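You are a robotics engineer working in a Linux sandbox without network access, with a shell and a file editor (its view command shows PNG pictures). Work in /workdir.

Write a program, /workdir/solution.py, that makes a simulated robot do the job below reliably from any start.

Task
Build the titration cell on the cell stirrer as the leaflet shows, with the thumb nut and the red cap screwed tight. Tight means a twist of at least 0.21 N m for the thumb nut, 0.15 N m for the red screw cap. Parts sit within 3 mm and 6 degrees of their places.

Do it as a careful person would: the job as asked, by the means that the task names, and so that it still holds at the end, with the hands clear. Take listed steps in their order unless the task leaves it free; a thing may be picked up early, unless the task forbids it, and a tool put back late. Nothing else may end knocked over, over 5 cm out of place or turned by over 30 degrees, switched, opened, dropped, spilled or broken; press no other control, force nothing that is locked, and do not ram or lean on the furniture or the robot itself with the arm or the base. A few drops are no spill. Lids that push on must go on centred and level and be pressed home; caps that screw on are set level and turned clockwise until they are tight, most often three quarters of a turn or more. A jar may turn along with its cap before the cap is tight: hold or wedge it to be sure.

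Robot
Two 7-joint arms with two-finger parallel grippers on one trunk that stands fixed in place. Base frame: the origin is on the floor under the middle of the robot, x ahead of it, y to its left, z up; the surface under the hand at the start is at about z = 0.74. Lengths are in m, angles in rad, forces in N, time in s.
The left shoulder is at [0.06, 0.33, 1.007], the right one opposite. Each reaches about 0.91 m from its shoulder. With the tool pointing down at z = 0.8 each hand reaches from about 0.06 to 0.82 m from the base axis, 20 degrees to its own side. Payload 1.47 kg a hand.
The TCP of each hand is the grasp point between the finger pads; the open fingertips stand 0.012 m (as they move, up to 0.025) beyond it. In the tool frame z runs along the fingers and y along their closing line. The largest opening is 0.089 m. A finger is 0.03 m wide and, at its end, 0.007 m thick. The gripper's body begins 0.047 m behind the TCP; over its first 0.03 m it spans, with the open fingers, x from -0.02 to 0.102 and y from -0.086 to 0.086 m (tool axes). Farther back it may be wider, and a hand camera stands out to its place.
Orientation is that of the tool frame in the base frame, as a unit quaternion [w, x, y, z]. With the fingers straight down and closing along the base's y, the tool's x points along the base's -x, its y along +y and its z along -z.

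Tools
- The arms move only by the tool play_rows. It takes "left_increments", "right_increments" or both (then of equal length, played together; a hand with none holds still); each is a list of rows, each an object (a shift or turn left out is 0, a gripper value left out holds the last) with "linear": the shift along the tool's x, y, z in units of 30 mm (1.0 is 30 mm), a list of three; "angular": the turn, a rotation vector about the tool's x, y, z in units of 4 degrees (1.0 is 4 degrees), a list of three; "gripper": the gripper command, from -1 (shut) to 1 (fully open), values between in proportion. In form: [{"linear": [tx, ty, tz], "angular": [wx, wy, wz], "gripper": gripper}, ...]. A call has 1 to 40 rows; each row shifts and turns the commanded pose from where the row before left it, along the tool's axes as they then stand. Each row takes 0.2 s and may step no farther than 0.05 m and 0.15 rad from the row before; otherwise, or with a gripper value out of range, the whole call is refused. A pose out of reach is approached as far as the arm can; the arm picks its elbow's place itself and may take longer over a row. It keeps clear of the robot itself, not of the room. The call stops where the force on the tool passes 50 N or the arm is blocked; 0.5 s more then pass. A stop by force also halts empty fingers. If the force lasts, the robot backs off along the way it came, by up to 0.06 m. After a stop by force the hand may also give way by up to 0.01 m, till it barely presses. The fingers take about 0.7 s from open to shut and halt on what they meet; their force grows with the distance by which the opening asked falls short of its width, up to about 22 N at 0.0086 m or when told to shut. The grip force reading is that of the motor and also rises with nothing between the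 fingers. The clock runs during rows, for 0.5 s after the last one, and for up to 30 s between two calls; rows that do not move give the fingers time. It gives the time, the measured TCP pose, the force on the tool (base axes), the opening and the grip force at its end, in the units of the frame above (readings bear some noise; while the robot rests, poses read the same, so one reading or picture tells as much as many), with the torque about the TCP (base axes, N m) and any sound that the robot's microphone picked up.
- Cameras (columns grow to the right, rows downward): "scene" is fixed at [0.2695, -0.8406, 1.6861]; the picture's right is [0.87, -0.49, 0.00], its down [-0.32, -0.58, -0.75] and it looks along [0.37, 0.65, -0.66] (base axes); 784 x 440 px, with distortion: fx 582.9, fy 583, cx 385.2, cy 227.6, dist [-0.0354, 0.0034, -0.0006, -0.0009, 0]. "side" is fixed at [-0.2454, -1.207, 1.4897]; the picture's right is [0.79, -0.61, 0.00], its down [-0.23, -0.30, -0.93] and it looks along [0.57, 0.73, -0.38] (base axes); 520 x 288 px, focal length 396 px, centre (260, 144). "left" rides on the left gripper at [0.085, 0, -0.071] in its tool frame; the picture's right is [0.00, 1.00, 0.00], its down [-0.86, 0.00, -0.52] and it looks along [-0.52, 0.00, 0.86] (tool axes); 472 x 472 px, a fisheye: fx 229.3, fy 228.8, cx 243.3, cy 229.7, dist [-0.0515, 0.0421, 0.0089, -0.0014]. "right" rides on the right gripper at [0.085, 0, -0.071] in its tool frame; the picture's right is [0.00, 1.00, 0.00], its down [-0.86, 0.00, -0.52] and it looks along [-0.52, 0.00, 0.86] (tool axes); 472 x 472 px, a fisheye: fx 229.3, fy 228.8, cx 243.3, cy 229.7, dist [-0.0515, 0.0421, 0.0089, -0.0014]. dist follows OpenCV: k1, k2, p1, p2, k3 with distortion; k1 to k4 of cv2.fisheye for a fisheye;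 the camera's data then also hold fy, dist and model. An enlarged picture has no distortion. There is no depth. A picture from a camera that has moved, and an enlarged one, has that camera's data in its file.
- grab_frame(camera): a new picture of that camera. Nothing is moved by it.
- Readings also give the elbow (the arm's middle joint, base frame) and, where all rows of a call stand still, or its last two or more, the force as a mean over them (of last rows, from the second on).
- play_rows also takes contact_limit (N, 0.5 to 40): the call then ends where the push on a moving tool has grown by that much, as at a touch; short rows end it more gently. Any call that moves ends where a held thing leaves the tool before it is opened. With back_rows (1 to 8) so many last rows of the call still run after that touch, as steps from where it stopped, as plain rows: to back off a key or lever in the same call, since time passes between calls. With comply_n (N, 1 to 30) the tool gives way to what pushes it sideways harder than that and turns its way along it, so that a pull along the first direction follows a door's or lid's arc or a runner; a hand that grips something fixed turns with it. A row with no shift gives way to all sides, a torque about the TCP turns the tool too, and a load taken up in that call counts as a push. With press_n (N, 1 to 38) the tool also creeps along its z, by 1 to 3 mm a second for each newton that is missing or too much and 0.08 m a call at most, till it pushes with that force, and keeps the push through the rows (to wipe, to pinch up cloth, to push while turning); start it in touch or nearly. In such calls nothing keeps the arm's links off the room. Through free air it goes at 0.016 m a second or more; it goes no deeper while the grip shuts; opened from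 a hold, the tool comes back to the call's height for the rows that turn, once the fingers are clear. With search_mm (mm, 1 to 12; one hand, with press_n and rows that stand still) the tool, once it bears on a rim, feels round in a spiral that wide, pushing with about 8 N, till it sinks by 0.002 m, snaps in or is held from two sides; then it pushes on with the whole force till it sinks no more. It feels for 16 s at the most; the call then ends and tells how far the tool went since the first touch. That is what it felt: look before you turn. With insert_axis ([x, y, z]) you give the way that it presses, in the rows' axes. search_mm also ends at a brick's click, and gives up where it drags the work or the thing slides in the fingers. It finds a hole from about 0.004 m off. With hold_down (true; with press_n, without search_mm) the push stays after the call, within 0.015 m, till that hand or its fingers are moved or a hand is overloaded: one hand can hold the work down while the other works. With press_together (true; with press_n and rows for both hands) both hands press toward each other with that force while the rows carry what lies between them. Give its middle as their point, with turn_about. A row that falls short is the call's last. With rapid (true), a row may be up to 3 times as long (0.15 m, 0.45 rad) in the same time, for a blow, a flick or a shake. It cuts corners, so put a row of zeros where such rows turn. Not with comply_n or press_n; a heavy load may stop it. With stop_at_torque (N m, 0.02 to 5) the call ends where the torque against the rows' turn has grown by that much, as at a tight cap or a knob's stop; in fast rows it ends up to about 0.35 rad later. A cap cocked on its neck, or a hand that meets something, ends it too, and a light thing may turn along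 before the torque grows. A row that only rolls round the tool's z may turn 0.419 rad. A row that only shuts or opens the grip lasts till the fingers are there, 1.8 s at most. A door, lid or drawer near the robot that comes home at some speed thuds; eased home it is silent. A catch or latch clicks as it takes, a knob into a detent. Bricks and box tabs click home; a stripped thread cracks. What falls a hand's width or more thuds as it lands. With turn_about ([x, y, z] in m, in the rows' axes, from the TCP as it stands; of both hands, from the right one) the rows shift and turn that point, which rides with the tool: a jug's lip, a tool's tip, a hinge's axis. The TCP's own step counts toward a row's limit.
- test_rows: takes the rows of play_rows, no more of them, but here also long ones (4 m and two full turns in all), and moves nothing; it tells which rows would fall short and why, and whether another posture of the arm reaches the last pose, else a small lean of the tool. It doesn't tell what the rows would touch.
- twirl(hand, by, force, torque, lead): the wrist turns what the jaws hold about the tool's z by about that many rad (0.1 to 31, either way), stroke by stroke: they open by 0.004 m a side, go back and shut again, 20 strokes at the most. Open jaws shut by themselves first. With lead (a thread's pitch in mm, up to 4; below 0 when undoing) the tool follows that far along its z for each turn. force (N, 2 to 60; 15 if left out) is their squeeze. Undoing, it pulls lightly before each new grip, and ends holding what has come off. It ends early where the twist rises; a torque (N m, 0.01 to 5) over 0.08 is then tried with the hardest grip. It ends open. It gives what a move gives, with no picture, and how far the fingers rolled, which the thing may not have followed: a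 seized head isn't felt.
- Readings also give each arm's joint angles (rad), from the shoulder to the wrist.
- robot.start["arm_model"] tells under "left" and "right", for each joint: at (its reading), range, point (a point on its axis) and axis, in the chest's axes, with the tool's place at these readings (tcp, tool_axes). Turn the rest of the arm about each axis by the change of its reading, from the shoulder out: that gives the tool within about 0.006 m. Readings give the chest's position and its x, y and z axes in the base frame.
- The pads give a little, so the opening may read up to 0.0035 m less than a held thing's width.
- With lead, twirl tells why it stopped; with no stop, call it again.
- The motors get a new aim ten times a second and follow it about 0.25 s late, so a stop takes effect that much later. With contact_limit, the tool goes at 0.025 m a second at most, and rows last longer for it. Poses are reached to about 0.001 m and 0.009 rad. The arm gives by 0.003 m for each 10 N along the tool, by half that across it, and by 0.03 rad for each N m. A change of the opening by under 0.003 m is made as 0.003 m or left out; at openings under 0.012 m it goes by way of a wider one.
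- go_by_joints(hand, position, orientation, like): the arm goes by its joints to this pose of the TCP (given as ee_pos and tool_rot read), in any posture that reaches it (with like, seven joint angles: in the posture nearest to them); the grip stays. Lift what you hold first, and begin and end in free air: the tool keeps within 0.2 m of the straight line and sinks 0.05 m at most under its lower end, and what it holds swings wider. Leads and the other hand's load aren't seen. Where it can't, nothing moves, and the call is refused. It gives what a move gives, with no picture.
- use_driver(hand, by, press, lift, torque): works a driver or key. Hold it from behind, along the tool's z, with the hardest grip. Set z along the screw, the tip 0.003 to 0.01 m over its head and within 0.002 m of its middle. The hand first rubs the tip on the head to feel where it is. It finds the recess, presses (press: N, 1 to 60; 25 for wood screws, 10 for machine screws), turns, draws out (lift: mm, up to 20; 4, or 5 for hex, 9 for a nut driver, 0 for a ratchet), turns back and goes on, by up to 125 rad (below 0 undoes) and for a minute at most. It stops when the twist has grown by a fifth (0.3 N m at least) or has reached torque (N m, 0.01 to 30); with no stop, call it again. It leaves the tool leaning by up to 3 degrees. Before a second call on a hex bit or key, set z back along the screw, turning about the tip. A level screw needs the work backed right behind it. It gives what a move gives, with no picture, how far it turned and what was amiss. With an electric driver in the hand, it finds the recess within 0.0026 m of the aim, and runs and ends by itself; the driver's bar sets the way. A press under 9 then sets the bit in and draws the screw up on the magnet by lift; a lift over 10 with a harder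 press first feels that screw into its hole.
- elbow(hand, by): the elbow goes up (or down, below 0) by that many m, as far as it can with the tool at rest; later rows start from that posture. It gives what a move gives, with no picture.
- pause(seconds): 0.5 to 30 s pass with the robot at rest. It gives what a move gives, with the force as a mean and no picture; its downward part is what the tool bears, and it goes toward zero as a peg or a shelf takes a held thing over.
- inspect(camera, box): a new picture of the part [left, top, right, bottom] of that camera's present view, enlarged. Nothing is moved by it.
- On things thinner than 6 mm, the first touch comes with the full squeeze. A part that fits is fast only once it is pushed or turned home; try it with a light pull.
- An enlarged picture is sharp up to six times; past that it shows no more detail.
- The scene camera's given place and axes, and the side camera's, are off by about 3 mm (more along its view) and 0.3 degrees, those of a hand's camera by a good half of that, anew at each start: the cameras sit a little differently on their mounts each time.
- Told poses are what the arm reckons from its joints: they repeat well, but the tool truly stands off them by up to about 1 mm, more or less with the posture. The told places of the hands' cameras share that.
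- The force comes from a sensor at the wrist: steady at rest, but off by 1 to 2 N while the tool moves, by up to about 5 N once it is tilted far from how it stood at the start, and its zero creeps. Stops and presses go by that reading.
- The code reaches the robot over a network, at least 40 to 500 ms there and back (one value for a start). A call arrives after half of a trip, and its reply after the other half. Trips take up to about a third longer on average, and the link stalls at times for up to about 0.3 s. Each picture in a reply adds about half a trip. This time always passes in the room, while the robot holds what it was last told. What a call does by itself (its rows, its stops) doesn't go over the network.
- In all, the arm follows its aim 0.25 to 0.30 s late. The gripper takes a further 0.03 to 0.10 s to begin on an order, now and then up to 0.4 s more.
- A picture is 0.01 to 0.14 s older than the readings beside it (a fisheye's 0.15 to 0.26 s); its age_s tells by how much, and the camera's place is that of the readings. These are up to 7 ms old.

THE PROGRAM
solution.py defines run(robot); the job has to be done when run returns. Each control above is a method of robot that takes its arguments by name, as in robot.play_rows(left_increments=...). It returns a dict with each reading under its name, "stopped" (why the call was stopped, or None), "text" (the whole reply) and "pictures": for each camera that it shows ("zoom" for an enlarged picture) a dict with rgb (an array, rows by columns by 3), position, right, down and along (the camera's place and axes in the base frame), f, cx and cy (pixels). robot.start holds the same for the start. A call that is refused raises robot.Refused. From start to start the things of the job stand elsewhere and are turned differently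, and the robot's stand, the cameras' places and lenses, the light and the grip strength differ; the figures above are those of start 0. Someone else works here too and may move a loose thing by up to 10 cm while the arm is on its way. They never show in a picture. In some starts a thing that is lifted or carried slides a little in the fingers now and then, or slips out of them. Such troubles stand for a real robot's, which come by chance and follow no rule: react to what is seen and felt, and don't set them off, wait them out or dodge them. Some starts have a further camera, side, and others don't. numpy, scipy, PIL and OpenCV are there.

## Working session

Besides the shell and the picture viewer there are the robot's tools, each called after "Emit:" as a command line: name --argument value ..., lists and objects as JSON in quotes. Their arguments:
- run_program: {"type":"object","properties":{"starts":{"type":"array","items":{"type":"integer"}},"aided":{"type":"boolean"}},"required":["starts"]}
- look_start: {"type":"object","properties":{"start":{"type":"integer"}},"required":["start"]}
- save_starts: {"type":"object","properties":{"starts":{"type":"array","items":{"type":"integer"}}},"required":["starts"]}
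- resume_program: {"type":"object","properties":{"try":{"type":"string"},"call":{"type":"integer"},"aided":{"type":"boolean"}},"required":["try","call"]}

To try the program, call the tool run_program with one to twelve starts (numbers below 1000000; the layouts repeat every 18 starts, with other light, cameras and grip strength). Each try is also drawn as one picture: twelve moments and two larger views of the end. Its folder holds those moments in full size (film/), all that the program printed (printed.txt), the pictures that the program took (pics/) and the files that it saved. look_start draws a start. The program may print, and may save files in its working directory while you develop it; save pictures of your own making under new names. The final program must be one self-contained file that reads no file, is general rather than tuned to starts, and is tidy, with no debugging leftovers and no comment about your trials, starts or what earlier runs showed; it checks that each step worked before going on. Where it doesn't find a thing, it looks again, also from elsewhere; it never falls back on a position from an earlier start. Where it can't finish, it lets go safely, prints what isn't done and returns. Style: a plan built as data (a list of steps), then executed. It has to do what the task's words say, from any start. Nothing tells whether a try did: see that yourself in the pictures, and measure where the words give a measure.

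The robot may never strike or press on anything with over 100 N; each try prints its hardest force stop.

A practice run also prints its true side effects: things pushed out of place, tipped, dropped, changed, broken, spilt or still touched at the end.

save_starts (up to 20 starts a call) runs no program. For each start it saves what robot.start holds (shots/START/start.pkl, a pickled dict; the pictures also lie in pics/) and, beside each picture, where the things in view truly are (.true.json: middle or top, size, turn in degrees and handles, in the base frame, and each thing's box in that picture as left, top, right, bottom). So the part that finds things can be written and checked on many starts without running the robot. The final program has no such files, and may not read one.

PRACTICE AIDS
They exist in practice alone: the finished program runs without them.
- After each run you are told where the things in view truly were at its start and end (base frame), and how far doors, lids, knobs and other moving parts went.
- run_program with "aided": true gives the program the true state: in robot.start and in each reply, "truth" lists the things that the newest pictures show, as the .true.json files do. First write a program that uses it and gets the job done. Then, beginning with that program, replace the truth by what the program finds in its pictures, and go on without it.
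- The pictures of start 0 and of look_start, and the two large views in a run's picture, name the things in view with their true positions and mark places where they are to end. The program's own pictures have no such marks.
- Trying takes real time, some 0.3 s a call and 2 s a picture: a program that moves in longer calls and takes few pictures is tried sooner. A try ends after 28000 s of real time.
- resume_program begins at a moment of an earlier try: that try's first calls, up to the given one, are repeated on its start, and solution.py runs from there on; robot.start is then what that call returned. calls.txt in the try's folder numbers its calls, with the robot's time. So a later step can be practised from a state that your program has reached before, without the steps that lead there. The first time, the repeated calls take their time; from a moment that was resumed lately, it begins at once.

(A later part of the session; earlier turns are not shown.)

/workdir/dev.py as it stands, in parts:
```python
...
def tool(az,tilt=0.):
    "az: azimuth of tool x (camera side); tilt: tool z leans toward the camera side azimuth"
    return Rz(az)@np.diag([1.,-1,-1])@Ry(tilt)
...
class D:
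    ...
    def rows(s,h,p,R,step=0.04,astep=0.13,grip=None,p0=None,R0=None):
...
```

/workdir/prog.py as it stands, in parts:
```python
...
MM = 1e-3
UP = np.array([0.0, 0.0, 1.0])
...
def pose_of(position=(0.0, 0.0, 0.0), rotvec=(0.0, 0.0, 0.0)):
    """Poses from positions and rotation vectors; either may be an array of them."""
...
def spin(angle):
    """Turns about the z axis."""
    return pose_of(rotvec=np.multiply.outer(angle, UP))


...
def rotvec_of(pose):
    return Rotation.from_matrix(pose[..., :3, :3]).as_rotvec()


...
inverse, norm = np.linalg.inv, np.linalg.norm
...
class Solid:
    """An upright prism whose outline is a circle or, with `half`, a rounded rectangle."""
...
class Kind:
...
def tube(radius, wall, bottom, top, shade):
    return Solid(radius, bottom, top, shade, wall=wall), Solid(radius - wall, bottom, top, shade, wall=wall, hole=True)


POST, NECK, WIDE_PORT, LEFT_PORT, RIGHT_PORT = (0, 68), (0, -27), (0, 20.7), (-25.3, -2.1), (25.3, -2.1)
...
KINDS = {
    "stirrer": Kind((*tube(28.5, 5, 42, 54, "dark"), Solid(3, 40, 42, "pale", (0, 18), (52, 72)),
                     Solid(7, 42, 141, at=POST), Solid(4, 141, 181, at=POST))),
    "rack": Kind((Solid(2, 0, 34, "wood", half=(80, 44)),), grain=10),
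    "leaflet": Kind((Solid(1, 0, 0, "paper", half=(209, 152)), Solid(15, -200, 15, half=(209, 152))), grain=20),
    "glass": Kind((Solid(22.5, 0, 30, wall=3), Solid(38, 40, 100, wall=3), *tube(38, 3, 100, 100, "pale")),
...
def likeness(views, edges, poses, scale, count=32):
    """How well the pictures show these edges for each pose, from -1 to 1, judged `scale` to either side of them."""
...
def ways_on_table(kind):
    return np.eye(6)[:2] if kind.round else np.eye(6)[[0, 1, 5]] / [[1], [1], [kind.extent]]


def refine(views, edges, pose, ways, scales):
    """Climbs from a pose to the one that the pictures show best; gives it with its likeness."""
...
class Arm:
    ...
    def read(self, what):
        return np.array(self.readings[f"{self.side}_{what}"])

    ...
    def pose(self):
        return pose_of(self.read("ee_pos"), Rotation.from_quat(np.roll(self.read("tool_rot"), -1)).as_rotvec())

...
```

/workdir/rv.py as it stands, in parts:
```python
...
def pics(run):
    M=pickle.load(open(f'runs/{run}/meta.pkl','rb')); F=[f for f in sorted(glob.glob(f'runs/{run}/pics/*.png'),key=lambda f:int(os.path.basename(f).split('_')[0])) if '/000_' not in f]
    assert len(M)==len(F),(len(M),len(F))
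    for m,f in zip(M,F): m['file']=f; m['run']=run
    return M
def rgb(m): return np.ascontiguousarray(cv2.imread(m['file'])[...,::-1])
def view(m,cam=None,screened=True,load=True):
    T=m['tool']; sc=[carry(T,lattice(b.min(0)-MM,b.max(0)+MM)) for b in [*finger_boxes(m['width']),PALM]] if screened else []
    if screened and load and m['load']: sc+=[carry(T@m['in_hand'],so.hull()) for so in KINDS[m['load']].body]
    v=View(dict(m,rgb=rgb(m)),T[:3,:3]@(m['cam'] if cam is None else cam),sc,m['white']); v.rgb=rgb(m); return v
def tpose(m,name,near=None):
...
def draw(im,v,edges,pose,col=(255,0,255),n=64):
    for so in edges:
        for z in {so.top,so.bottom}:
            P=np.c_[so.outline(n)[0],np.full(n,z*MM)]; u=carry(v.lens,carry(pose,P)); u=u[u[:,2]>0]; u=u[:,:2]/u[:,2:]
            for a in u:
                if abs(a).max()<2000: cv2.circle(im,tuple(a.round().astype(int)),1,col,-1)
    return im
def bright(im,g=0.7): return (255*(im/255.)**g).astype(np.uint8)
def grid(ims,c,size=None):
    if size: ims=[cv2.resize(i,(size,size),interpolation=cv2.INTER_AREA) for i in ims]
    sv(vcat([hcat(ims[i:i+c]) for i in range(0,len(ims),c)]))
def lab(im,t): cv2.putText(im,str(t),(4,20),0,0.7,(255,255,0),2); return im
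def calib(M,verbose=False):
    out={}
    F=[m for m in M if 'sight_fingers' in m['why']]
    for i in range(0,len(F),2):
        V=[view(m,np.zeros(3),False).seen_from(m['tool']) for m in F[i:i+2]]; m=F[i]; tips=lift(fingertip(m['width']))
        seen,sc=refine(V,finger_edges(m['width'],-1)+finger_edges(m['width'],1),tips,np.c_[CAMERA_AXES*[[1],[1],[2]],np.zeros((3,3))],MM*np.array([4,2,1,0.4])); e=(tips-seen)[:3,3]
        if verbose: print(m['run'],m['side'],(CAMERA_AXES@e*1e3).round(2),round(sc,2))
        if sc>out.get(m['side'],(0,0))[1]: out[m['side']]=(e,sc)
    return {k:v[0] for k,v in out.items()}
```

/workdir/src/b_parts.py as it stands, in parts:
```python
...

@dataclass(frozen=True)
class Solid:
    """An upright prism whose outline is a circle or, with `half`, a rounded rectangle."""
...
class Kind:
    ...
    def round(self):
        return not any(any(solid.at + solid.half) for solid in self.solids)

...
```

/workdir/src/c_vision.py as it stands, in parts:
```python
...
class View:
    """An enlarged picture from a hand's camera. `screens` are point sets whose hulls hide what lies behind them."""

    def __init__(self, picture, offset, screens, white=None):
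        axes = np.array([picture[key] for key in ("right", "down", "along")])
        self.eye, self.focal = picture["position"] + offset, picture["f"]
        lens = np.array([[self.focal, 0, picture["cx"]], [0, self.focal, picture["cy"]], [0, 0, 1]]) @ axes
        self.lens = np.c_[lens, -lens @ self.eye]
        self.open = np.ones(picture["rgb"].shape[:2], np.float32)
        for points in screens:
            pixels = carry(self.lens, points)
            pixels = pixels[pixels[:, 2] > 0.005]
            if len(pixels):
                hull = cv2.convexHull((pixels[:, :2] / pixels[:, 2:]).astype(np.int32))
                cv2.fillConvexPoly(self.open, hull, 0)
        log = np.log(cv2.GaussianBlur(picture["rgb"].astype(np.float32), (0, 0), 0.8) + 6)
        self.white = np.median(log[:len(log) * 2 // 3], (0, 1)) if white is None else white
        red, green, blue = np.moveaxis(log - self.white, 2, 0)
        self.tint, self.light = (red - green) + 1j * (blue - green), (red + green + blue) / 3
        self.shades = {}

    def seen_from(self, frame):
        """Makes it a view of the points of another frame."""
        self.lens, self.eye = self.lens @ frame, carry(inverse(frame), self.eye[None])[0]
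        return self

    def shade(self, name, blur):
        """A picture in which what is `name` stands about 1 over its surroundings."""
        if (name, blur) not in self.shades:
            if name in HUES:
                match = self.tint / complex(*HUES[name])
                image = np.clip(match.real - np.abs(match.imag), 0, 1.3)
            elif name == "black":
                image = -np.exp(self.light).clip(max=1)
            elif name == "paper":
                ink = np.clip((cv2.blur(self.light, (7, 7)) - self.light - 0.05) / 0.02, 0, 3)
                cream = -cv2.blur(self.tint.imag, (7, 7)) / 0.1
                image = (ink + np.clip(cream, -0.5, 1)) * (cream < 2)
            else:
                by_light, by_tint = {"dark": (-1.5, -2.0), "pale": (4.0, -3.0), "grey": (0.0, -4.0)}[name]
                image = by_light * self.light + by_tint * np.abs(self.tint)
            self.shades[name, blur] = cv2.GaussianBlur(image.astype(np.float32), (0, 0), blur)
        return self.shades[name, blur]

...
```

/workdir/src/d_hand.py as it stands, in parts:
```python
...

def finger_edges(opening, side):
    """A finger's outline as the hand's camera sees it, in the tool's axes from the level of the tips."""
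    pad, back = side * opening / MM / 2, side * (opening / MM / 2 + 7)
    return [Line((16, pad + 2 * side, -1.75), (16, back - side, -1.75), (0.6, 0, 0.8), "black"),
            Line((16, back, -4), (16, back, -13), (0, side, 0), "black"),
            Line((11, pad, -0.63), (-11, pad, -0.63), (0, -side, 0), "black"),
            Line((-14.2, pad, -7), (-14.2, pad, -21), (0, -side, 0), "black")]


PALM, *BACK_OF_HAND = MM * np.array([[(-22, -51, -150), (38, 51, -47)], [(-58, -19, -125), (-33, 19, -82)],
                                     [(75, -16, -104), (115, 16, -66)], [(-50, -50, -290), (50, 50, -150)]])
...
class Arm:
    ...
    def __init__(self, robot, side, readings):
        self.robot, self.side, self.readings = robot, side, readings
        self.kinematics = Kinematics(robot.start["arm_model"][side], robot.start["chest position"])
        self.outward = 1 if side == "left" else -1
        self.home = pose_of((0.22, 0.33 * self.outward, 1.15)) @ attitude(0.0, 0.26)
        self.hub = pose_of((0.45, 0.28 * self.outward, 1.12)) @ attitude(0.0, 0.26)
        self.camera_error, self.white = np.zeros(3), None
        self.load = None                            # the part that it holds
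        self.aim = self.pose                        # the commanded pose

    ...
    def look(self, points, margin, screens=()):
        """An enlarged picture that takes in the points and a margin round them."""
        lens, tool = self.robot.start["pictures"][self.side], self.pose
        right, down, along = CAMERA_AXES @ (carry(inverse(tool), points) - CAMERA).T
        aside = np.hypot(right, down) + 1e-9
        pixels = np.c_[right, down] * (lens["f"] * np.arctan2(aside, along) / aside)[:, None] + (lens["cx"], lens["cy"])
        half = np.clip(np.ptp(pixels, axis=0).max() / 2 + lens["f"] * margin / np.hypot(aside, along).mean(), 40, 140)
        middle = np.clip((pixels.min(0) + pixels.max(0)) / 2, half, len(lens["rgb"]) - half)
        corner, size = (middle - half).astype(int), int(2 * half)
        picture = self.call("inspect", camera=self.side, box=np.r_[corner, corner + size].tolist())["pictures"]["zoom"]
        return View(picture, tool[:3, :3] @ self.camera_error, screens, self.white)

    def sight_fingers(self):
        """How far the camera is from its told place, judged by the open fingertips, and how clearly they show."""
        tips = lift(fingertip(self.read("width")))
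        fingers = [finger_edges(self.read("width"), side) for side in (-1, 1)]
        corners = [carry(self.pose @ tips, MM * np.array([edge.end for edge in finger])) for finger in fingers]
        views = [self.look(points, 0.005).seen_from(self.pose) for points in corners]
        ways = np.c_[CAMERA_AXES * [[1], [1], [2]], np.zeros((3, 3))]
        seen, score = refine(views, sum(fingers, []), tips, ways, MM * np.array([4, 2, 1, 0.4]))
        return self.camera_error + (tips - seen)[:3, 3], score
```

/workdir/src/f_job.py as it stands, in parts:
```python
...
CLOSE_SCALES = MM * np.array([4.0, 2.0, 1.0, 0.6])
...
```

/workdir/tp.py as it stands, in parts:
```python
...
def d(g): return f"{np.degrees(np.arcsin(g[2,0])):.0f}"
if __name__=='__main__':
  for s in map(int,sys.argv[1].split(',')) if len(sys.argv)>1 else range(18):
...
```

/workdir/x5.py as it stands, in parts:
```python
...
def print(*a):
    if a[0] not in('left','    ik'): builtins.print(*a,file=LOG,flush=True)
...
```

```bash
cd /workdir; cat > cal1.py <<'EOF'
exec(open('rv.py').read())
import re
for st in (2,4,7,13):
    run=f'025_start{st}'
    print('---',run)
    side=None; rows={}
    for l in open(f'runs/{run}/log.txt'):
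        m=re.match(r'\s+\d+ t\d+ (\w) \S+.* p\[(.*?)\]',l)
        if m: side=m[1]; z=float(m[2].split(',')[2])
        if 'fingers' in l: print(l.strip())
        m=re.match(r'> \d+ measure (.*) score (\S+)/(\S+) moved .* head (\S+) err \[(\S+), (\S+),',l)
        if m: rows.setdefault((side,m[1]),[]).append((np.radians(float(m[4])),float(m[5]),float(m[6]),z,float(m[3])))
    for (side,name),r in rows.items():
        r=np.array(r); lo=r[:-1]
        e=lo[:,1]+1j*lo[:,2]; A=np.c_[np.ones(len(lo)),np.exp(1j*lo[:,0])]
        x,res,*_=np.linalg.lstsq(A,e,rcond=None)
        hi=(r[-1,1]+1j*r[-1,2]-x[0])/np.exp(1j*r[-1,0])
        print(f"{side} {name:16s} span {np.degrees(np.ptp(np.unwrap(lo[:,0]))):4.0f} fixed {x[0].real:5.1f} {x[0].imag:5.1f} | along {x[1].real:5.1f} across {x[1].imag:5.1f} | high {hi.real:5.1f} {hi.imag:5.1f} | rms {np.sqrt(np.mean(abs(A@x-e)**2)):.2f} score {r[:,4].min():.2f}-{r[:,4].max():.2f}")
EOF
python cal1.py
```

```text
--- 025_start2
> 6 fingers left [0.55, 3.1, 0.13] 0.67
> 19 fingers right [0.26, 1.2, 1.44] 0.72
> 106 fingers left [-0.83, 1.05, -0.04] 0.60
> 217 fingers right [-0.26, -0.57, 1.29] 0.61
l glass            span  260 fixed   0.4   1.5 | along   0.1 across  -2.1 | high   0.1  -2.0 | rms 0.52 score 0.20-0.86
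l red cap          span  260 fixed   1.3   1.9 | along   1.6 across  -1.7 | high   1.0  -2.0 | rms 0.13 score 0.74-0.82
l lid              span  270 fixed   0.6   1.8 | along   0.2 across  -1.5 | high  -0.3  -2.1 | rms 0.08 score 0.49-0.75
l stirrer          span  260 fixed   1.9   2.8 | along   0.4 across  -1.9 | high   0.8  -2.8 | rms 0.92 score 0.71-0.82
l disc             span  270 fixed   0.9   1.5 | along   0.4 across  -1.8 | high   0.4  -1.8 | rms 0.11 score 0.87-0.92
r red cap          span  270 fixed  -0.3   0.5 | along   3.5 across  -0.5 | high   2.4  -0.4 | rms 0.16 score 0.75-0.85
r disc             span  270 fixed  -0.7   0.1 | along   2.3 across  -0.5 | high   1.8  -0.1 | rms 0.19 score 0.88-0.94
r thumb nut        span  270 fixed  -1.2   1.0 | along   2.3 across  -0.5 | high   1.9  -0.1 | rms 0.14 score 0.85-0.92
r left sleeve      span  260 fixed  -0.7   0.3 | along   1.7 across  -0.5 | high   1.5  -0.5 | rms 0.20 score 0.75-0.88
r wide sleeve      span  270 fixed  -0.9   0.2 | along   1.6 across  -0.5 | high   1.5   0.0 | rms 0.24 score 0.80-0.88
r septum           span  270 fixed  -1.3   0.4 | along   1.9 across  -0.4 | high   1.5  -0.3 | rms 0.04 score 0.70-0.77
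r glass            span  260 fixed  -1.4   0.3 | along   2.0 across  -0.7 | high   2.2  -0.1 | rms 0.17 score 0.54-0.95
--- 025_start4
> 6 fingers left [-1.34, 0.33, 2.42] 0.69
> 19 fingers right [3.17, 0.37, 0.93] 0.65
> 120 fingers left [-2.41, -1.35, 2.79] 0.63
> 230 fingers right [1.53, -1.1, 0.41] 0.72
l lid              span  270 fixed  -1.1   2.2 | along   0.3 across  -1.5 | high   0.3  -1.6 | rms 0.22 score 0.58-0.74
l glass            span  270 fixed  -0.3   1.7 | along   0.6 across  -1.5 | high   0.3  -1.7 | rms 0.21 score 0.43-0.89
l thumb nut        span  270 fixed  -0.1   2.4 | along   0.6 across  -1.4 | high   0.5  -1.5 | rms 0.09 score 0.82-0.90
l disc             span  260 fixed  -0.0   2.3 | along   0.8 across  -1.5 | high   0.5  -1.5 | rms 0.12 score 0.88-0.93
l stirrer          span  270 fixed   0.0   2.6 | along   0.7 across  -0.7 | high   0.8  -0.8 | rms 0.50 score 0.69-0.81
l red cap          span  260 fixed  -0.9   1.5 | along   2.0 across  -1.4 | high   1.3  -1.1 | rms 0.13 score 0.74-0.81
r stirrer          span  260 fixed  -0.6   1.2 | along   2.1 across   0.4 | high   2.7  -0.0 | rms 0.53 score 0.66-0.76
r thumb nut        span  260 fixed  -1.0   0.8 | along   2.1 across  -0.1 | high   1.8   0.2 | rms 0.17 score 0.81-0.89
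r septum           span  270 fixed  -1.7   0.0 | along   1.7 across  -0.2 | high   1.0  -0.0 | rms 0.09 score 0.67-0.76
r left sleeve      span  260 fixed  -0.7   0.2 | along   1.8 across  -0.1 | high   1.1   0.0 | rms 0.14 score 0.75-0.87
r glass            span  270 fixed  -1.0   0.2 | along   2.4 across   0.1 | high   1.7  -0.2 | rms 0.19 score 0.51-0.95
r wide sleeve      span  270 fixed  -0.7  -0.2 | along   1.8 across  -0.1 | high   1.3  -0.0 | rms 0.13 score 0.74-0.87
r gas tube         span  260 fixed  -1.2   0.4 | along   2.0 across  -0.2 | high   1.4   0.0 | rms 0.07 score 0.71-0.84
--- 025_start7
> 6 fingers left [-0.67, -0.95, 1.94] 0.65
> 19 fingers right [0.81, 0.05, -1.18] 0.75
> 115 fingers left [-2.63, -0.08, 2.0] 0.62
> 225 fingers right [-0.3, 0.9, -1.51] 0.67
l glass            span  270 fixed  -1.3  -0.7 | along   2.1 across  -0.8 | high   2.1   1.1 | rms 1.37 score 0.20-0.86
l red cap          span  270 fixed  -1.0  -0.0 | along   3.3 across   0.7 | high   2.2   1.3 | rms 0.09 score 0.69-0.78
l disc             span  270 fixed  -1.5  -0.4 | along   2.1 across   0.7 | high   1.5   1.0 | rms 0.14 score 0.86-0.93
l stirrer          span  170 fixed  -0.9  -0.1 | along   1.3 across   1.3 | high   2.8  -0.2 | rms 0.62 score 0.69-0.83
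l lid              span  260 fixed  -1.9   0.1 | along   1.7 across   0.7 | high   1.2   1.2 | rms 0.15 score 0.41-0.75
l thumb nut        span  170 fixed  -0.8   0.0 | along   1.7 across   0.6 | high   2.1   0.6 | rms 0.06 score 0.85-0.93
r red cap          span  260 fixed  -0.0  -0.9 | along   3.3 across   0.4 | high   2.4   0.3 | rms 0.20 score 0.69-0.83
r generator        span  260 fixed  -0.1  -0.8 | along   1.4 across   0.6 | high   1.4   0.4 | rms 0.12 score 0.74-0.93
r glass            span  260 fixed  -0.4  -1.0 | along   1.5 across   0.6 | high   1.6   0.3 | rms 0.11 score 0.35-0.93
r stirrer          span  270 fixed   0.8  -1.2 | along   1.8 across   0.5 | high   2.3   1.2 | rms 0.57 score 0.68-0.77
r septum           span  270 fixed  -0.7  -0.5 | along   1.5 across   0.4 | high   1.7   0.5 | rms 0.10 score 0.68-0.74
r left sleeve      span  260 fixed  -0.3  -1.5 | along   1.3 across   0.4 | high   1.5   0.5 | rms 0.13 score 0.75-0.87
r gas tube         span  260 fixed  -0.3  -0.8 | along   1.7 across   0.5 | high   1.4   0.4 | rms 0.07 score 0.71-0.83
--- 025_start13
> 6 fingers left [-1.07, 0.85, 0.75] 0.65
> 19 fingers right [1.75, 1.11, -0.9] 0.68
> 121 fingers left [-2.26, 0.06, 0.51] 0.62
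> 232 fingers right [0.4, -0.44, -1.31] 0.61
l disc             span  260 fixed  -0.8   1.7 | along   1.3 across  -0.9 | high   0.7  -0.5 | rms 0.05 score 0.85-0.92
l glass            span  260 fixed  -0.8   1.0 | along   1.1 across  -1.0 | high   0.9  -0.7 | rms 0.26 score 0.39-0.91
l stirrer          span  260 fixed  -0.3   1.2 | along   1.3 across  -1.0 | high   2.5  -1.2 | rms 0.77 score 0.69-0.82
l red cap          span  260 fixed  -0.2   0.9 | along   2.4 across  -0.8 | high   2.0  -0.6 | rms 0.18 score 0.71-0.80
l thumb nut        span  260 fixed  -0.6   1.6 | along   1.2 across  -0.7 | high   1.1  -0.5 | rms 0.06 score 0.82-0.93
l generator        span  260 fixed  -0.3   1.3 | along   0.7 across  -0.9 | high   0.8  -0.5 | rms 0.15 score 0.77-0.91
r septum           span  270 fixed  -0.8   0.4 | along   1.6 across  -0.2 | high   1.4  -0.1 | rms 0.11 score 0.45-0.54
r left sleeve      span  270 fixed  -1.1   0.2 | along   1.7 across  -0.2 | high   1.7  -0.1 | rms 0.18 score 0.77-0.86
r stirrer          span  270 fixed  -0.7   0.8 | along   1.8 across  -0.4 | high   2.7  -0.7 | rms 0.62 score 0.66-0.77
r wide sleeve      span  270 fixed  -1.4   0.7 | along   1.7 across  -0.3 | high   1.3  -0.1 | rms 0.21 score 0.76-0.86
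r gas tube         span  270 fixed  -1.6   0.3 | along   1.8 across  -0.4 | high   1.5  -0.1 | rms 0.15 score 0.70-0.83
r black electrode  span  270 fixed  -0.8  -0.1 | along   2.1 across  -0.4 | high   1.7  -0.3 | rms 0.29 score 0.51-0.64
r generator        span  270 fixed  -1.1   0.3 | along   1.6 across  -0.4 | high   1.5  -0.3 | rms 0.19 score 0.75-0.92
```

```bash
cd /workdir; cat > t1.py <<'EOF'
exec(open('rv.py').read())
ims=[]
for st in (2,4,7,13):
    M=[m for m in pics(f'025_start{st}') if 'measure' in m['why']]
    L=[l for l in open(f'runs/025_start{st}/log.txt') if ' measure ' in l and l.startswith('>')]
    S=[(m,l) for m,l in zip(M,L) if 'stirrer' in l]
    for m,l in S[:5:2]:
        v=view(m); pose,_=refine([v],KINDS['stirrer'].edges,m['where']['stirrer'],ways_on_table(KINDS['stirrer']),CLOSE_SCALES)
        ims.append(lab(draw(v.rgb.copy(),v,KINDS['stirrer'].solids,pose),l[l.index('yaw'):].strip()))
grid(ims,3,420)
EOF
python t1.py
```

```text
(no output)
```

View /workdir/v/a.png

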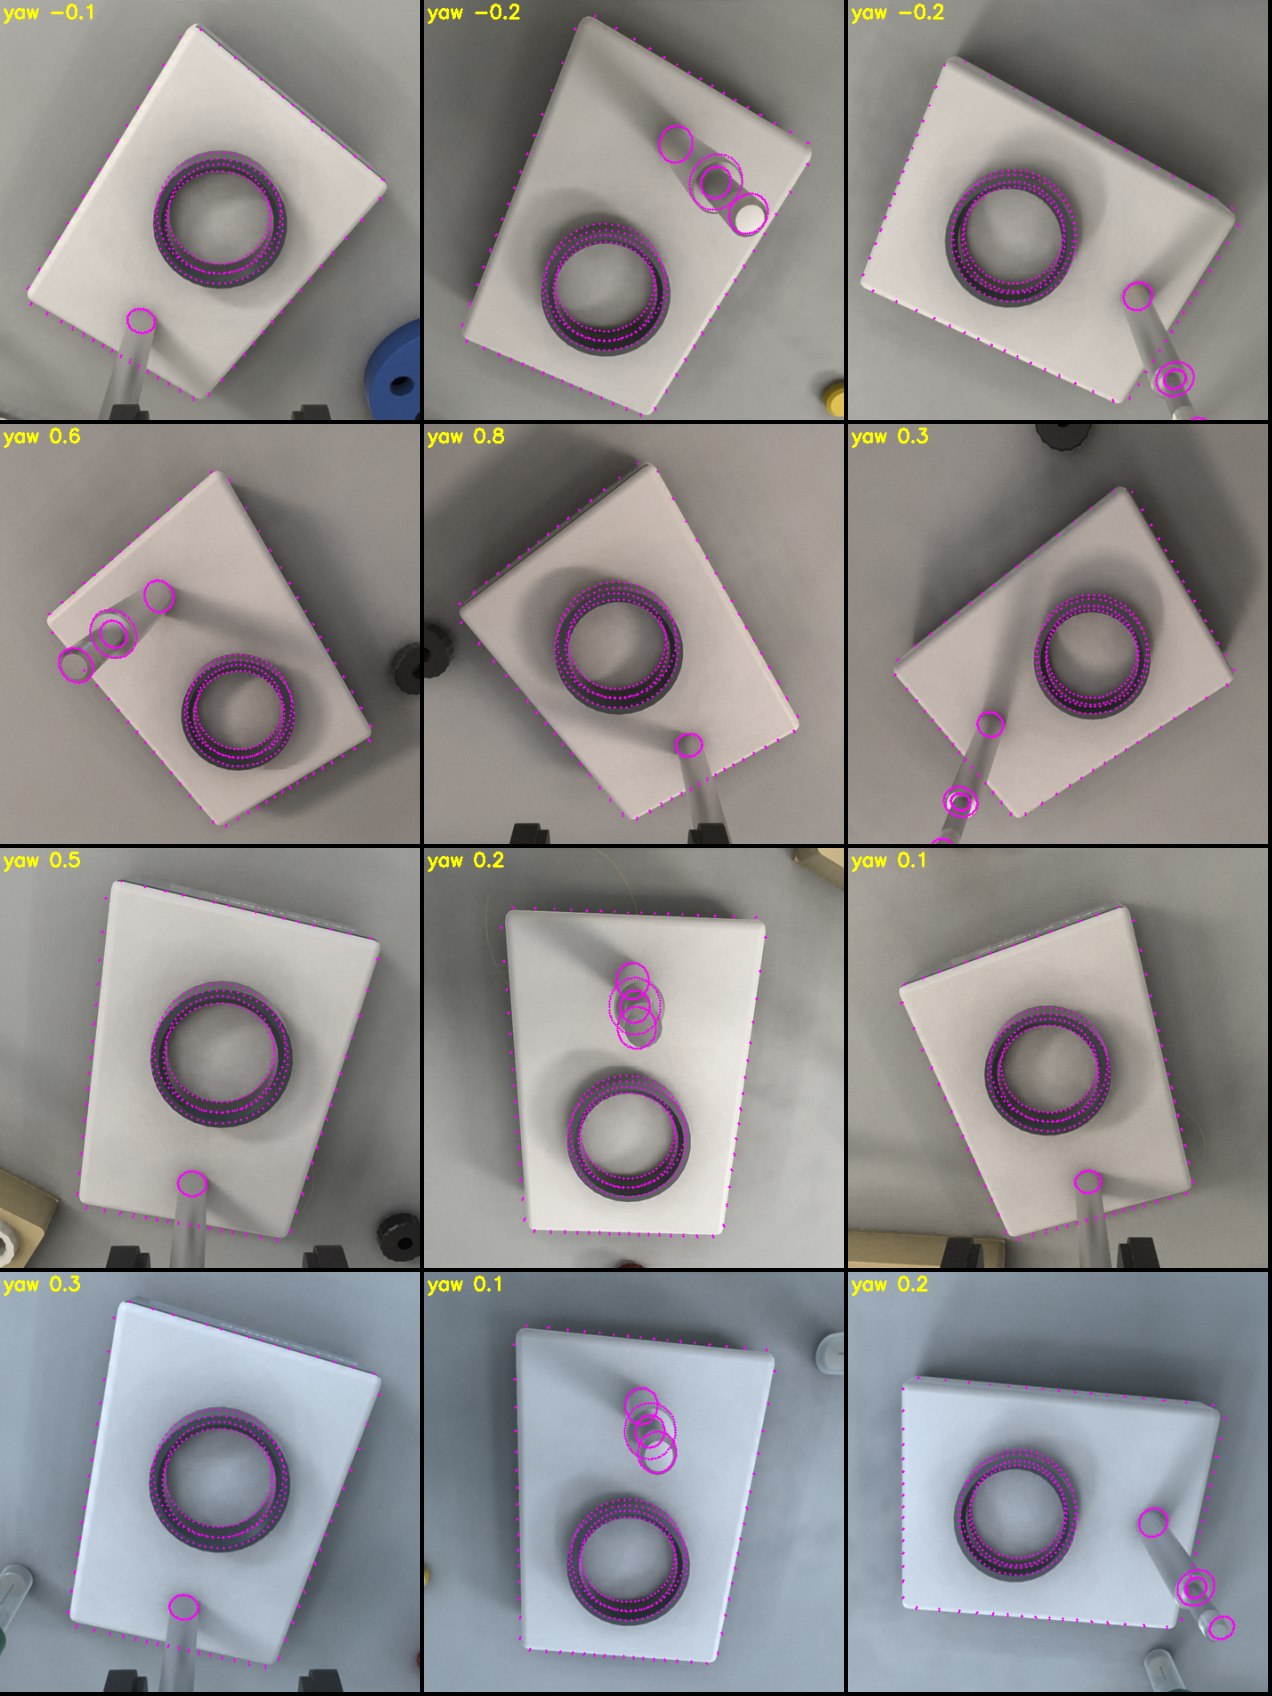

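```bash
cd /workdir
python - <<'EOF'
import re
s=open('src/c_vision.py').read()
s=s.replace('''    def __init__(self, picture, offset, screens, white=None):
        axes = np.array([picture[key] for key in ("right", "down", "along")])
        self.eye, self.focal = picture["position"] + offset, picture["f"]
''','''    def __init__(self, picture, error, screens, white=None):
        axes = np.array([picture[key] for key in ("right", "down", "along")]) @ pose_of(rotvec=-error[3:])[:3, :3]
        self.eye, self.focal = picture["position"] + error[:3], picture["f"]
''')
a=s.index("    def seen_from"); b=s.index("    def shade")
s=s[:a]+s[b:]
open('src/c_vision.py','w').write(s)
s=open('src/b_parts.py').read()
a=s.index("@dataclass(frozen=True)\nclass Line"); b=s.index("@dataclass(frozen=True)\nclass Grip")
s=s[:a]+s[b:]
open('src/b_parts.py','w').write(s)
s=open('src/d_hand.py').read()
a=s.index("def finger_edges"); b=s.index("PALM, *BACK")
s=s[:a]+s[b:]
s=s[:s.index("\n    def sight_fingers")]
s=s.replace("return View(picture, tool[:3, :3] @ self.camera_error, screens, self.white)","return View(picture, (self.camera_error.reshape(2, 3) @ tool[:3, :3].T).ravel(), screens, self.white)")
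s=s.replace("        self.camera_error, self.white = np.zeros(3), None\n","        self.camera_error = np.zeros(6)             # shift and turn from its told pose, in the tool's axes\n        self.white = None                           # the table's colour, as this camera shows it\n")
open('src/d_hand.py','w').write(s)
s=open('src/c_vision.py').read()
a=s.index('            elif name == "black":'); b=s.index('            elif name == "paper":')
open('src/c_vision.py','w').write(s[:a]+s[b:])
s=open('rv.py').read()
s=s.replace("v=View(dict(m,rgb=rgb(m)),T[:3,:3]@(m['cam'] if cam is None else cam),sc,m['white'])","c=m['cam'] if cam is None else cam; c=np.r_[c,0,0,0][:6]; v=View(dict(m,rgb=rgb(m)),(c.reshape(2,3)@T[:3,:3].T).ravel(),sc,m['white'])")
s=s[:s.index('def calib')]
open('rv.py','w').write(s)
EOF
./mk.sh
cat > cal2.py <<'EOF'
exec(open('rv.py').read())
import re
def jac(m,p):
    R=m['tool'][:3,:3]; ray=p-m['position']
    mv=np.r_[R.T,np.cross(R.T,ray)]
    return (mv[:,:2]-np.outer(mv[:,2],ray[:2]/ray[2])).T
def load():
    D=[]
    for st in (2,4,7,13):
        M=[m for m in pics(f'025_start{st}') if 'measure' in m['why']]
        L=[re.match(r'> \d+ measure (.*) score',l)[1] for l in open(f'runs/025_start{st}/log.txt') if ' measure ' in l and l.startswith('>')]
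        for m,n in zip(M,L): m['name']=n; m['st']=st; D.append(m)
    return D
def meas(m,cam,kind=None):
    k=kind or KINDS[m['name']]; v=view(m,cam)
    return refine([v],k.edges,m['where'][m['name']],ways_on_table(k),CLOSE_SCALES)
def solve(G,skip=()):
    names=sorted({m['name'] for m in G}); A=[];b=[]
    for m in G:
        if m['name'] in skip or m['sc']<0.3: continue
        r=np.zeros((2,6+2*len(names))); r[:,:6]=-jac(m,m['p']); i=6+2*names.index(m['name']); r[:,i:i+2]=np.eye(2); A.append(r/0.2e-3); b.append(m['p'][:2]/0.2e-3)
    P=np.zeros((6,6+2*len(names))); P[:,:6]=np.diag(1/np.r_[[2e-3]*3,[0.003]*3]); A.append(P); b.append(np.zeros(6))
    A=np.concatenate(A); b=np.concatenate(b); x=np.linalg.lstsq(A,b,rcond=None)[0]
    return x[:6],np.sqrt(np.mean((A@x-b)**2))*0.2,np.sqrt(np.diag(np.linalg.pinv(A.T@A))[:6])
if __name__=='__main__':
    D=load(); TH={}
    for m in D:
        p,m['sc']=meas(m,np.zeros(6)); k=KINDS[m['name']]
        m['p']=p[:3,3]+UP*np.mean([(e.top+e.bottom)/2 for e in k.edges])*MM; m['pose']=p
    for key in sorted({(m['st'],m['side']) for m in D}):
        G=[m for m in D if (m['st'],m['side'])==key]
        th,rms,sd=solve(G,('red cap','stirrer','black electrode')); TH[key]=th
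        print(key,(th[:3]*1e3).round(1),np.degrees(th[3:]).round(2),round(rms,2),(sd[:3]*1e3).round(1),np.degrees(sd[3:]).round(2),'fingers',(G[0]['cam']*1e3).round(1))
    pickle.dump((D,TH),open('v/cal.pkl','wb'))
EOF
python cal2.py
```

```text
1142 prog.py
(2, 'left') [0.  1.3 0.1] [ 0.    0.07 -0.02] 0.19 [0.7 0.3 0.6] [0.06 0.11 0.17] fingers [0.5 3.1 0.1]
(2, 'right') [-1.2  0.2  0.5] [-0.15  0.01  0.01] 0.2 [0.6 0.3 0.5] [0.04 0.09 0.17] fingers [0.3 1.2 1.4]
(4, 'left') [-0.9 -1.3  1.1] [-0.03 -0.07  0.  ] 0.18 [0.7 0.3 0.6] [0.05 0.1  0.17] fingers [-1.3  0.3  2.4]
(4, 'right') [ 1.9  0.2 -0.8] [-0.01  0.07 -0.  ] 0.17 [0.6 0.3 0.5] [0.04 0.1  0.17] fingers [3.2 0.4 0.9]
(7, 'left') [-2.1 -1.   0.9] [-0.21  0.05  0.01] 0.14 [0.7 0.3 0.6] [0.06 0.11 0.17] fingers [-0.7 -1.   1.9]
(7, 'right') [-1.   0.8 -0.7] [ 0.09  0.02 -0.01] 0.19 [0.7 0.3 0.6] [0.05 0.12 0.17] fingers [ 0.8  0.1 -1.2]
(13, 'left') [-2.  -0.3  0.8] [-0.11 -0.02  0.  ] 0.16 [0.7 0.3 0.6] [0.05 0.11 0.17] fingers [-1.1  0.8  0.8]
(13, 'right') [ 0.   0.6 -1.2] [-0.09  0.06 -0.  ] 0.12 [0.8 0.3 0.7] [0.05 0.12 0.17] fingers [ 1.7  1.1 -0.9]
```

```bash
cd /workdir; cat > t2.py <<'EOF'
from cal2 import *
D,TH=pickle.load(open('v/cal.pkl','rb'))
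ims=[]
for name,keys in (('red cap',[(2,'right'),(7,'left')]),('disc',[(4,'left')]),('thumb nut',[(4,'left')]),('glass',[(2,'right'),(7,'left')]),('black electrode',[(13,'right')]),('septum',[(13,'right')])):
    for key in keys:
        G=[m for m in D if (m['st'],m['side'])==key and m['name']==name]
        P=[meas(m,TH[key])[0] for m in G]; pose=P[0].copy(); pose[:2,3]=np.mean([p[:2,3] for p in P[:4]],0)
        for m in G[:3:2]:
            v=view(m,TH[key]); im=draw(bright(v.rgb),v,KINDS[name].edges,pose,n=40)
            ims.append(im)
grid(ims,4,360)
EOF
python t2.py
```

```text
(no output)
```

View /workdir/v/a.png

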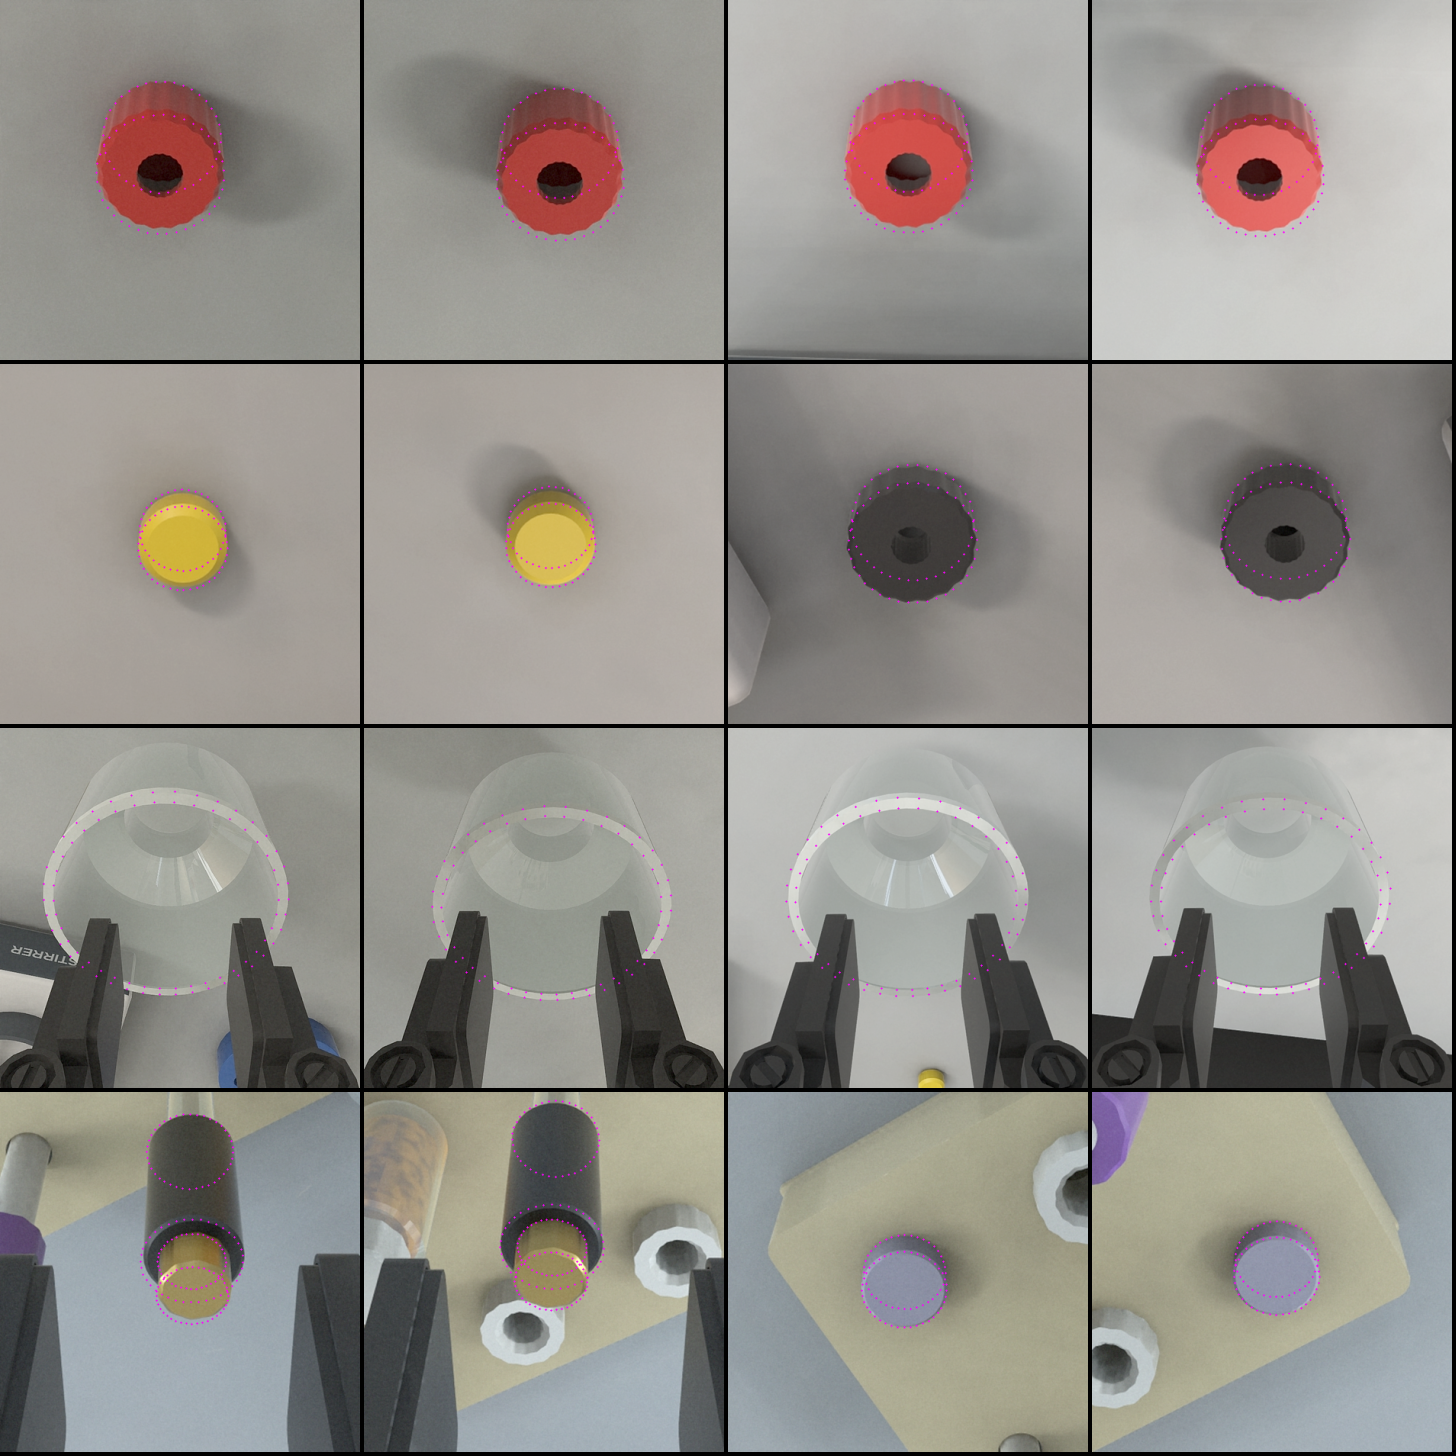

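```bash
cd /workdir; cat > fit2.py <<'EOF'
from cal2 import *
from dataclasses import replace
D,TH=pickle.load(open('v/cal.pkl','rb'))
def fit(name,make,x0,rounds=3,scale=0.7):
    G=[m for m in D if m['name']==name]; 
    for m in G: m['v']=view(m,TH[m['st'],m['side']])
    keys=sorted({(m['st'],m['side']) for m in G}); x=np.array(x0,float)
    def consensus(x):
        k=Kind(make(x)); out={}; res=[]
        for key in keys:
            g=[m for m in G if (m['st'],m['side'])==key]
            P=np.array([refine([m['v']],k.edges,m['pose'],ways_on_table(k),CLOSE_SCALES)[0] for m in g])
            pose=P[0].copy(); pose[:2,3]=np.median(P[:,:2,3],0)
            yaw=rotvec_of(P@inverse(P[0]))[:,2]; pose[:3,:3]=(spin(np.median(yaw))@P[0])[:3,:3]; out[key]=pose
            for m,p,y in zip(g,P,yaw): res.append([*((p-pose)[:3,3]@m['tool'][:3,:2]*1e3),np.degrees(y-np.median(yaw))])
        res=np.array(res); return out,res
    for r in range(rounds):
        poses,res=consensus(x)
        f=lambda x:np.mean([likeness([m['v']],Kind(make(x)).edges,poses[m['st'],m['side']][None],scale*MM)[0] for m in G])
        best=f(x)
        if r==0: print(name,len(G),'start',x,round(best,3),'mean',res.mean(0).round(2),'sd',res.std(0).round(2))
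        for step in (0.8,0.3,0.1):
            for it in range(4):
                ch=False
                for i in range(len(x)):
                    for s in (step,-step):
                        y=x.copy(); y[i]+=s; v=f(y)
                        if v>best: best,x,ch=v,y,True
                if not ch: break
    poses,res=consensus(x); print('   ->',x.round(1),round(best,3),'mean',res.mean(0).round(2),'sd',res.std(0).round(2),flush=True)
if __name__=='__main__':
    fit('red cap',lambda x:(Solid(x[0],x[1],x[2],'red'),),[13.5,0,20])
    fit('disc',lambda x:(Solid(x[0],x[1],x[2],'yellow'),),[10,0,11])
    fit('thumb nut',lambda x:(Solid(x[0],x[1],x[2],'dark'),),[14,4,16])
    fit('generator',lambda x:(Solid(x[0],x[1],x[2],'green'),),[12,64,90])
    fit('gas tube',lambda x:(Solid(x[0],x[1],x[2],'purple'),),[7.5,64,90])
    fit('septum',lambda x:(Solid(x[0],x[1],x[2],'grey'),),[8.3,7,15])
    fit('left sleeve',lambda x:(Solid(x[0],x[1],x[2],'grey'),),[9.5,12,21])
    fit('wide sleeve',lambda x:(Solid(x[0],x[1],x[2],'grey'),),[13.5,12,21])
    fit('black electrode',lambda x:(Solid(x[0],x[1],x[2],'dark'),Solid(x[3],x[4],x[5],'yellow')),[7.5,64,96,5,96,104])
    fit('stirrer',lambda x:(*tube(x[0],x[1],x[2],x[3],'dark'),Solid(3,x[4],x[5],'pale',(0,x[6]),(x[7],x[8]))),[28.5,5,42,54,40,42,18,52,72])
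    fit('glass',lambda x:tube(x[0],x[1],x[2],x[2],'pale'),[38,3,100])
    fit('lid',lambda x:(Solid(x[0],x[1],x[2],'blue'),Solid(x[3],x[4],x[5],'blue',POST),Solid(x[6],x[8],x[9],'blue',WIDE_PORT,hole=True),*(Solid(x[7],x[8],x[9],'blue',p,hole=True) for p in (LEFT_PORT,RIGHT_PORT))),[42.5,0,19.5,11,10,34.5,11.2,7.1,17.5,19.5])
EOF
time python fit2.py
```

```text
red cap 30 start [13.5  0.  20. ] 0.683 mean [ 0.18 -0.02  0.  ] sd [0.15 0.15 0.  ]
   -> [13.4  0.6 18.9] 0.74 mean [-0.   -0.01  0.  ] sd [0.13 0.14 0.  ]
disc 25 start [10.  0. 11.] 0.683 mean [0.19 0.03 0.  ] sd [0.15 0.1  0.  ]
   -> [ 9.6  1.7 10.3] 0.864 mean [0.02 0.03 0.  ] sd [0.18 0.11 0.  ]
thumb nut 24 start [14.  4. 16.] 0.735 mean [ 0.19 -0.02  0.  ] sd [0.18 0.11 0.  ]
   -> [13.9  4.1 15.4] 0.759 mean [-0.01 -0.03  0.  ] sd [0.14 0.14 0.  ]
generator 15 start [12. 64. 90.] 0.783 mean [-0.11  0.01  0.  ] sd [0.17 0.12 0.  ]
   -> [11.8 64.6 89.9] 0.827 mean [-0.01 -0.    0.  ] sd [0.15 0.11 0.  ]
gas tube 15 start [ 7.5 64.  90. ] 0.722 mean [0.08 0.06 0.  ] sd [0.15 0.08 0.  ]
   -> [ 7.4 64.7 89.3] 0.782 mean [0.02 0.09 0.  ] sd [0.23 0.12 0.  ]
septum 20 start [ 8.3  7.  15. ] 0.661 mean [-0.09 -0.01  0.  ] sd [0.13 0.12 0.  ]
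   -> [ 8.7  7.7 14.7] 0.714 mean [ 0.01 -0.02  0.  ] sd [0.13 0.13 0.  ]
left sleeve 20 start [ 9.5 12.  21. ] 0.772 mean [-0.1   0.01 -0.  ] sd [0.16 0.15 0.  ]
   -> [ 9.5 12.3 21.2] 0.774 mean [-0.    0.01 -0.  ] sd [0.21 0.12 0.  ]
wide sleeve 15 start [13.5 12.  21. ] 0.786 mean [-0.09 -0.02  0.  ] sd [0.2  0.15 0.  ]
   -> [13.5 12.2 21.2] 0.788 mean [-0.01 -0.01  0.  ] sd [0.21 0.14 0.  ]
black electrode 5 start [  7.5  64.   96.    5.   96.  104. ] 0.542 mean [0.26 0.04 0.  ] sd [0.13 0.29 0.  ]
   -> [  7.7  65.3  93.9   5.   95.7 102.9] 0.623 mean [-0.04  0.05  0.  ] sd [0.16 0.2  0.  ]
stirrer 34 start [28.5  5.  42.  54.  40.  42.  18.  52.  72. ] 0.385 mean [ 0.54  0.07 -0.22] sd [0.65 0.58 0.62]
   -> [29.3  5.3 41.  57.7 45.6 40.1 17.9 51.3 71.3] 0.663 mean [-0.01 -0.16  0.  ] sd [0.17 0.14 0.14]
glass 35 start [ 38.   3. 100.] 0.557 mean [0.02 0.18 0.  ] sd [0.31 0.65 0.  ]
   -> [38.1  3.3 99.8] 0.571 mean [-0.08  0.1   0.  ] sd [0.25 0.46 0.  ]
lid 15 start [42.5  0.  19.5 11.  10.  34.5 11.2  7.1 17.5 19.5] 0.517 mean [-0.1  -0.07 -0.01] sd [0.15 0.2  0.1 ]
   -> [43.3  2.  18.5 11.2 15.2 34.1 11.2  7.1 17.3 20.7] 0.539 mean [-0.01 -0.05 -0.01] sd [0.15 0.21 0.11]
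real	0m33.313s
user	0m30.854s
sys	0m1.924s
```

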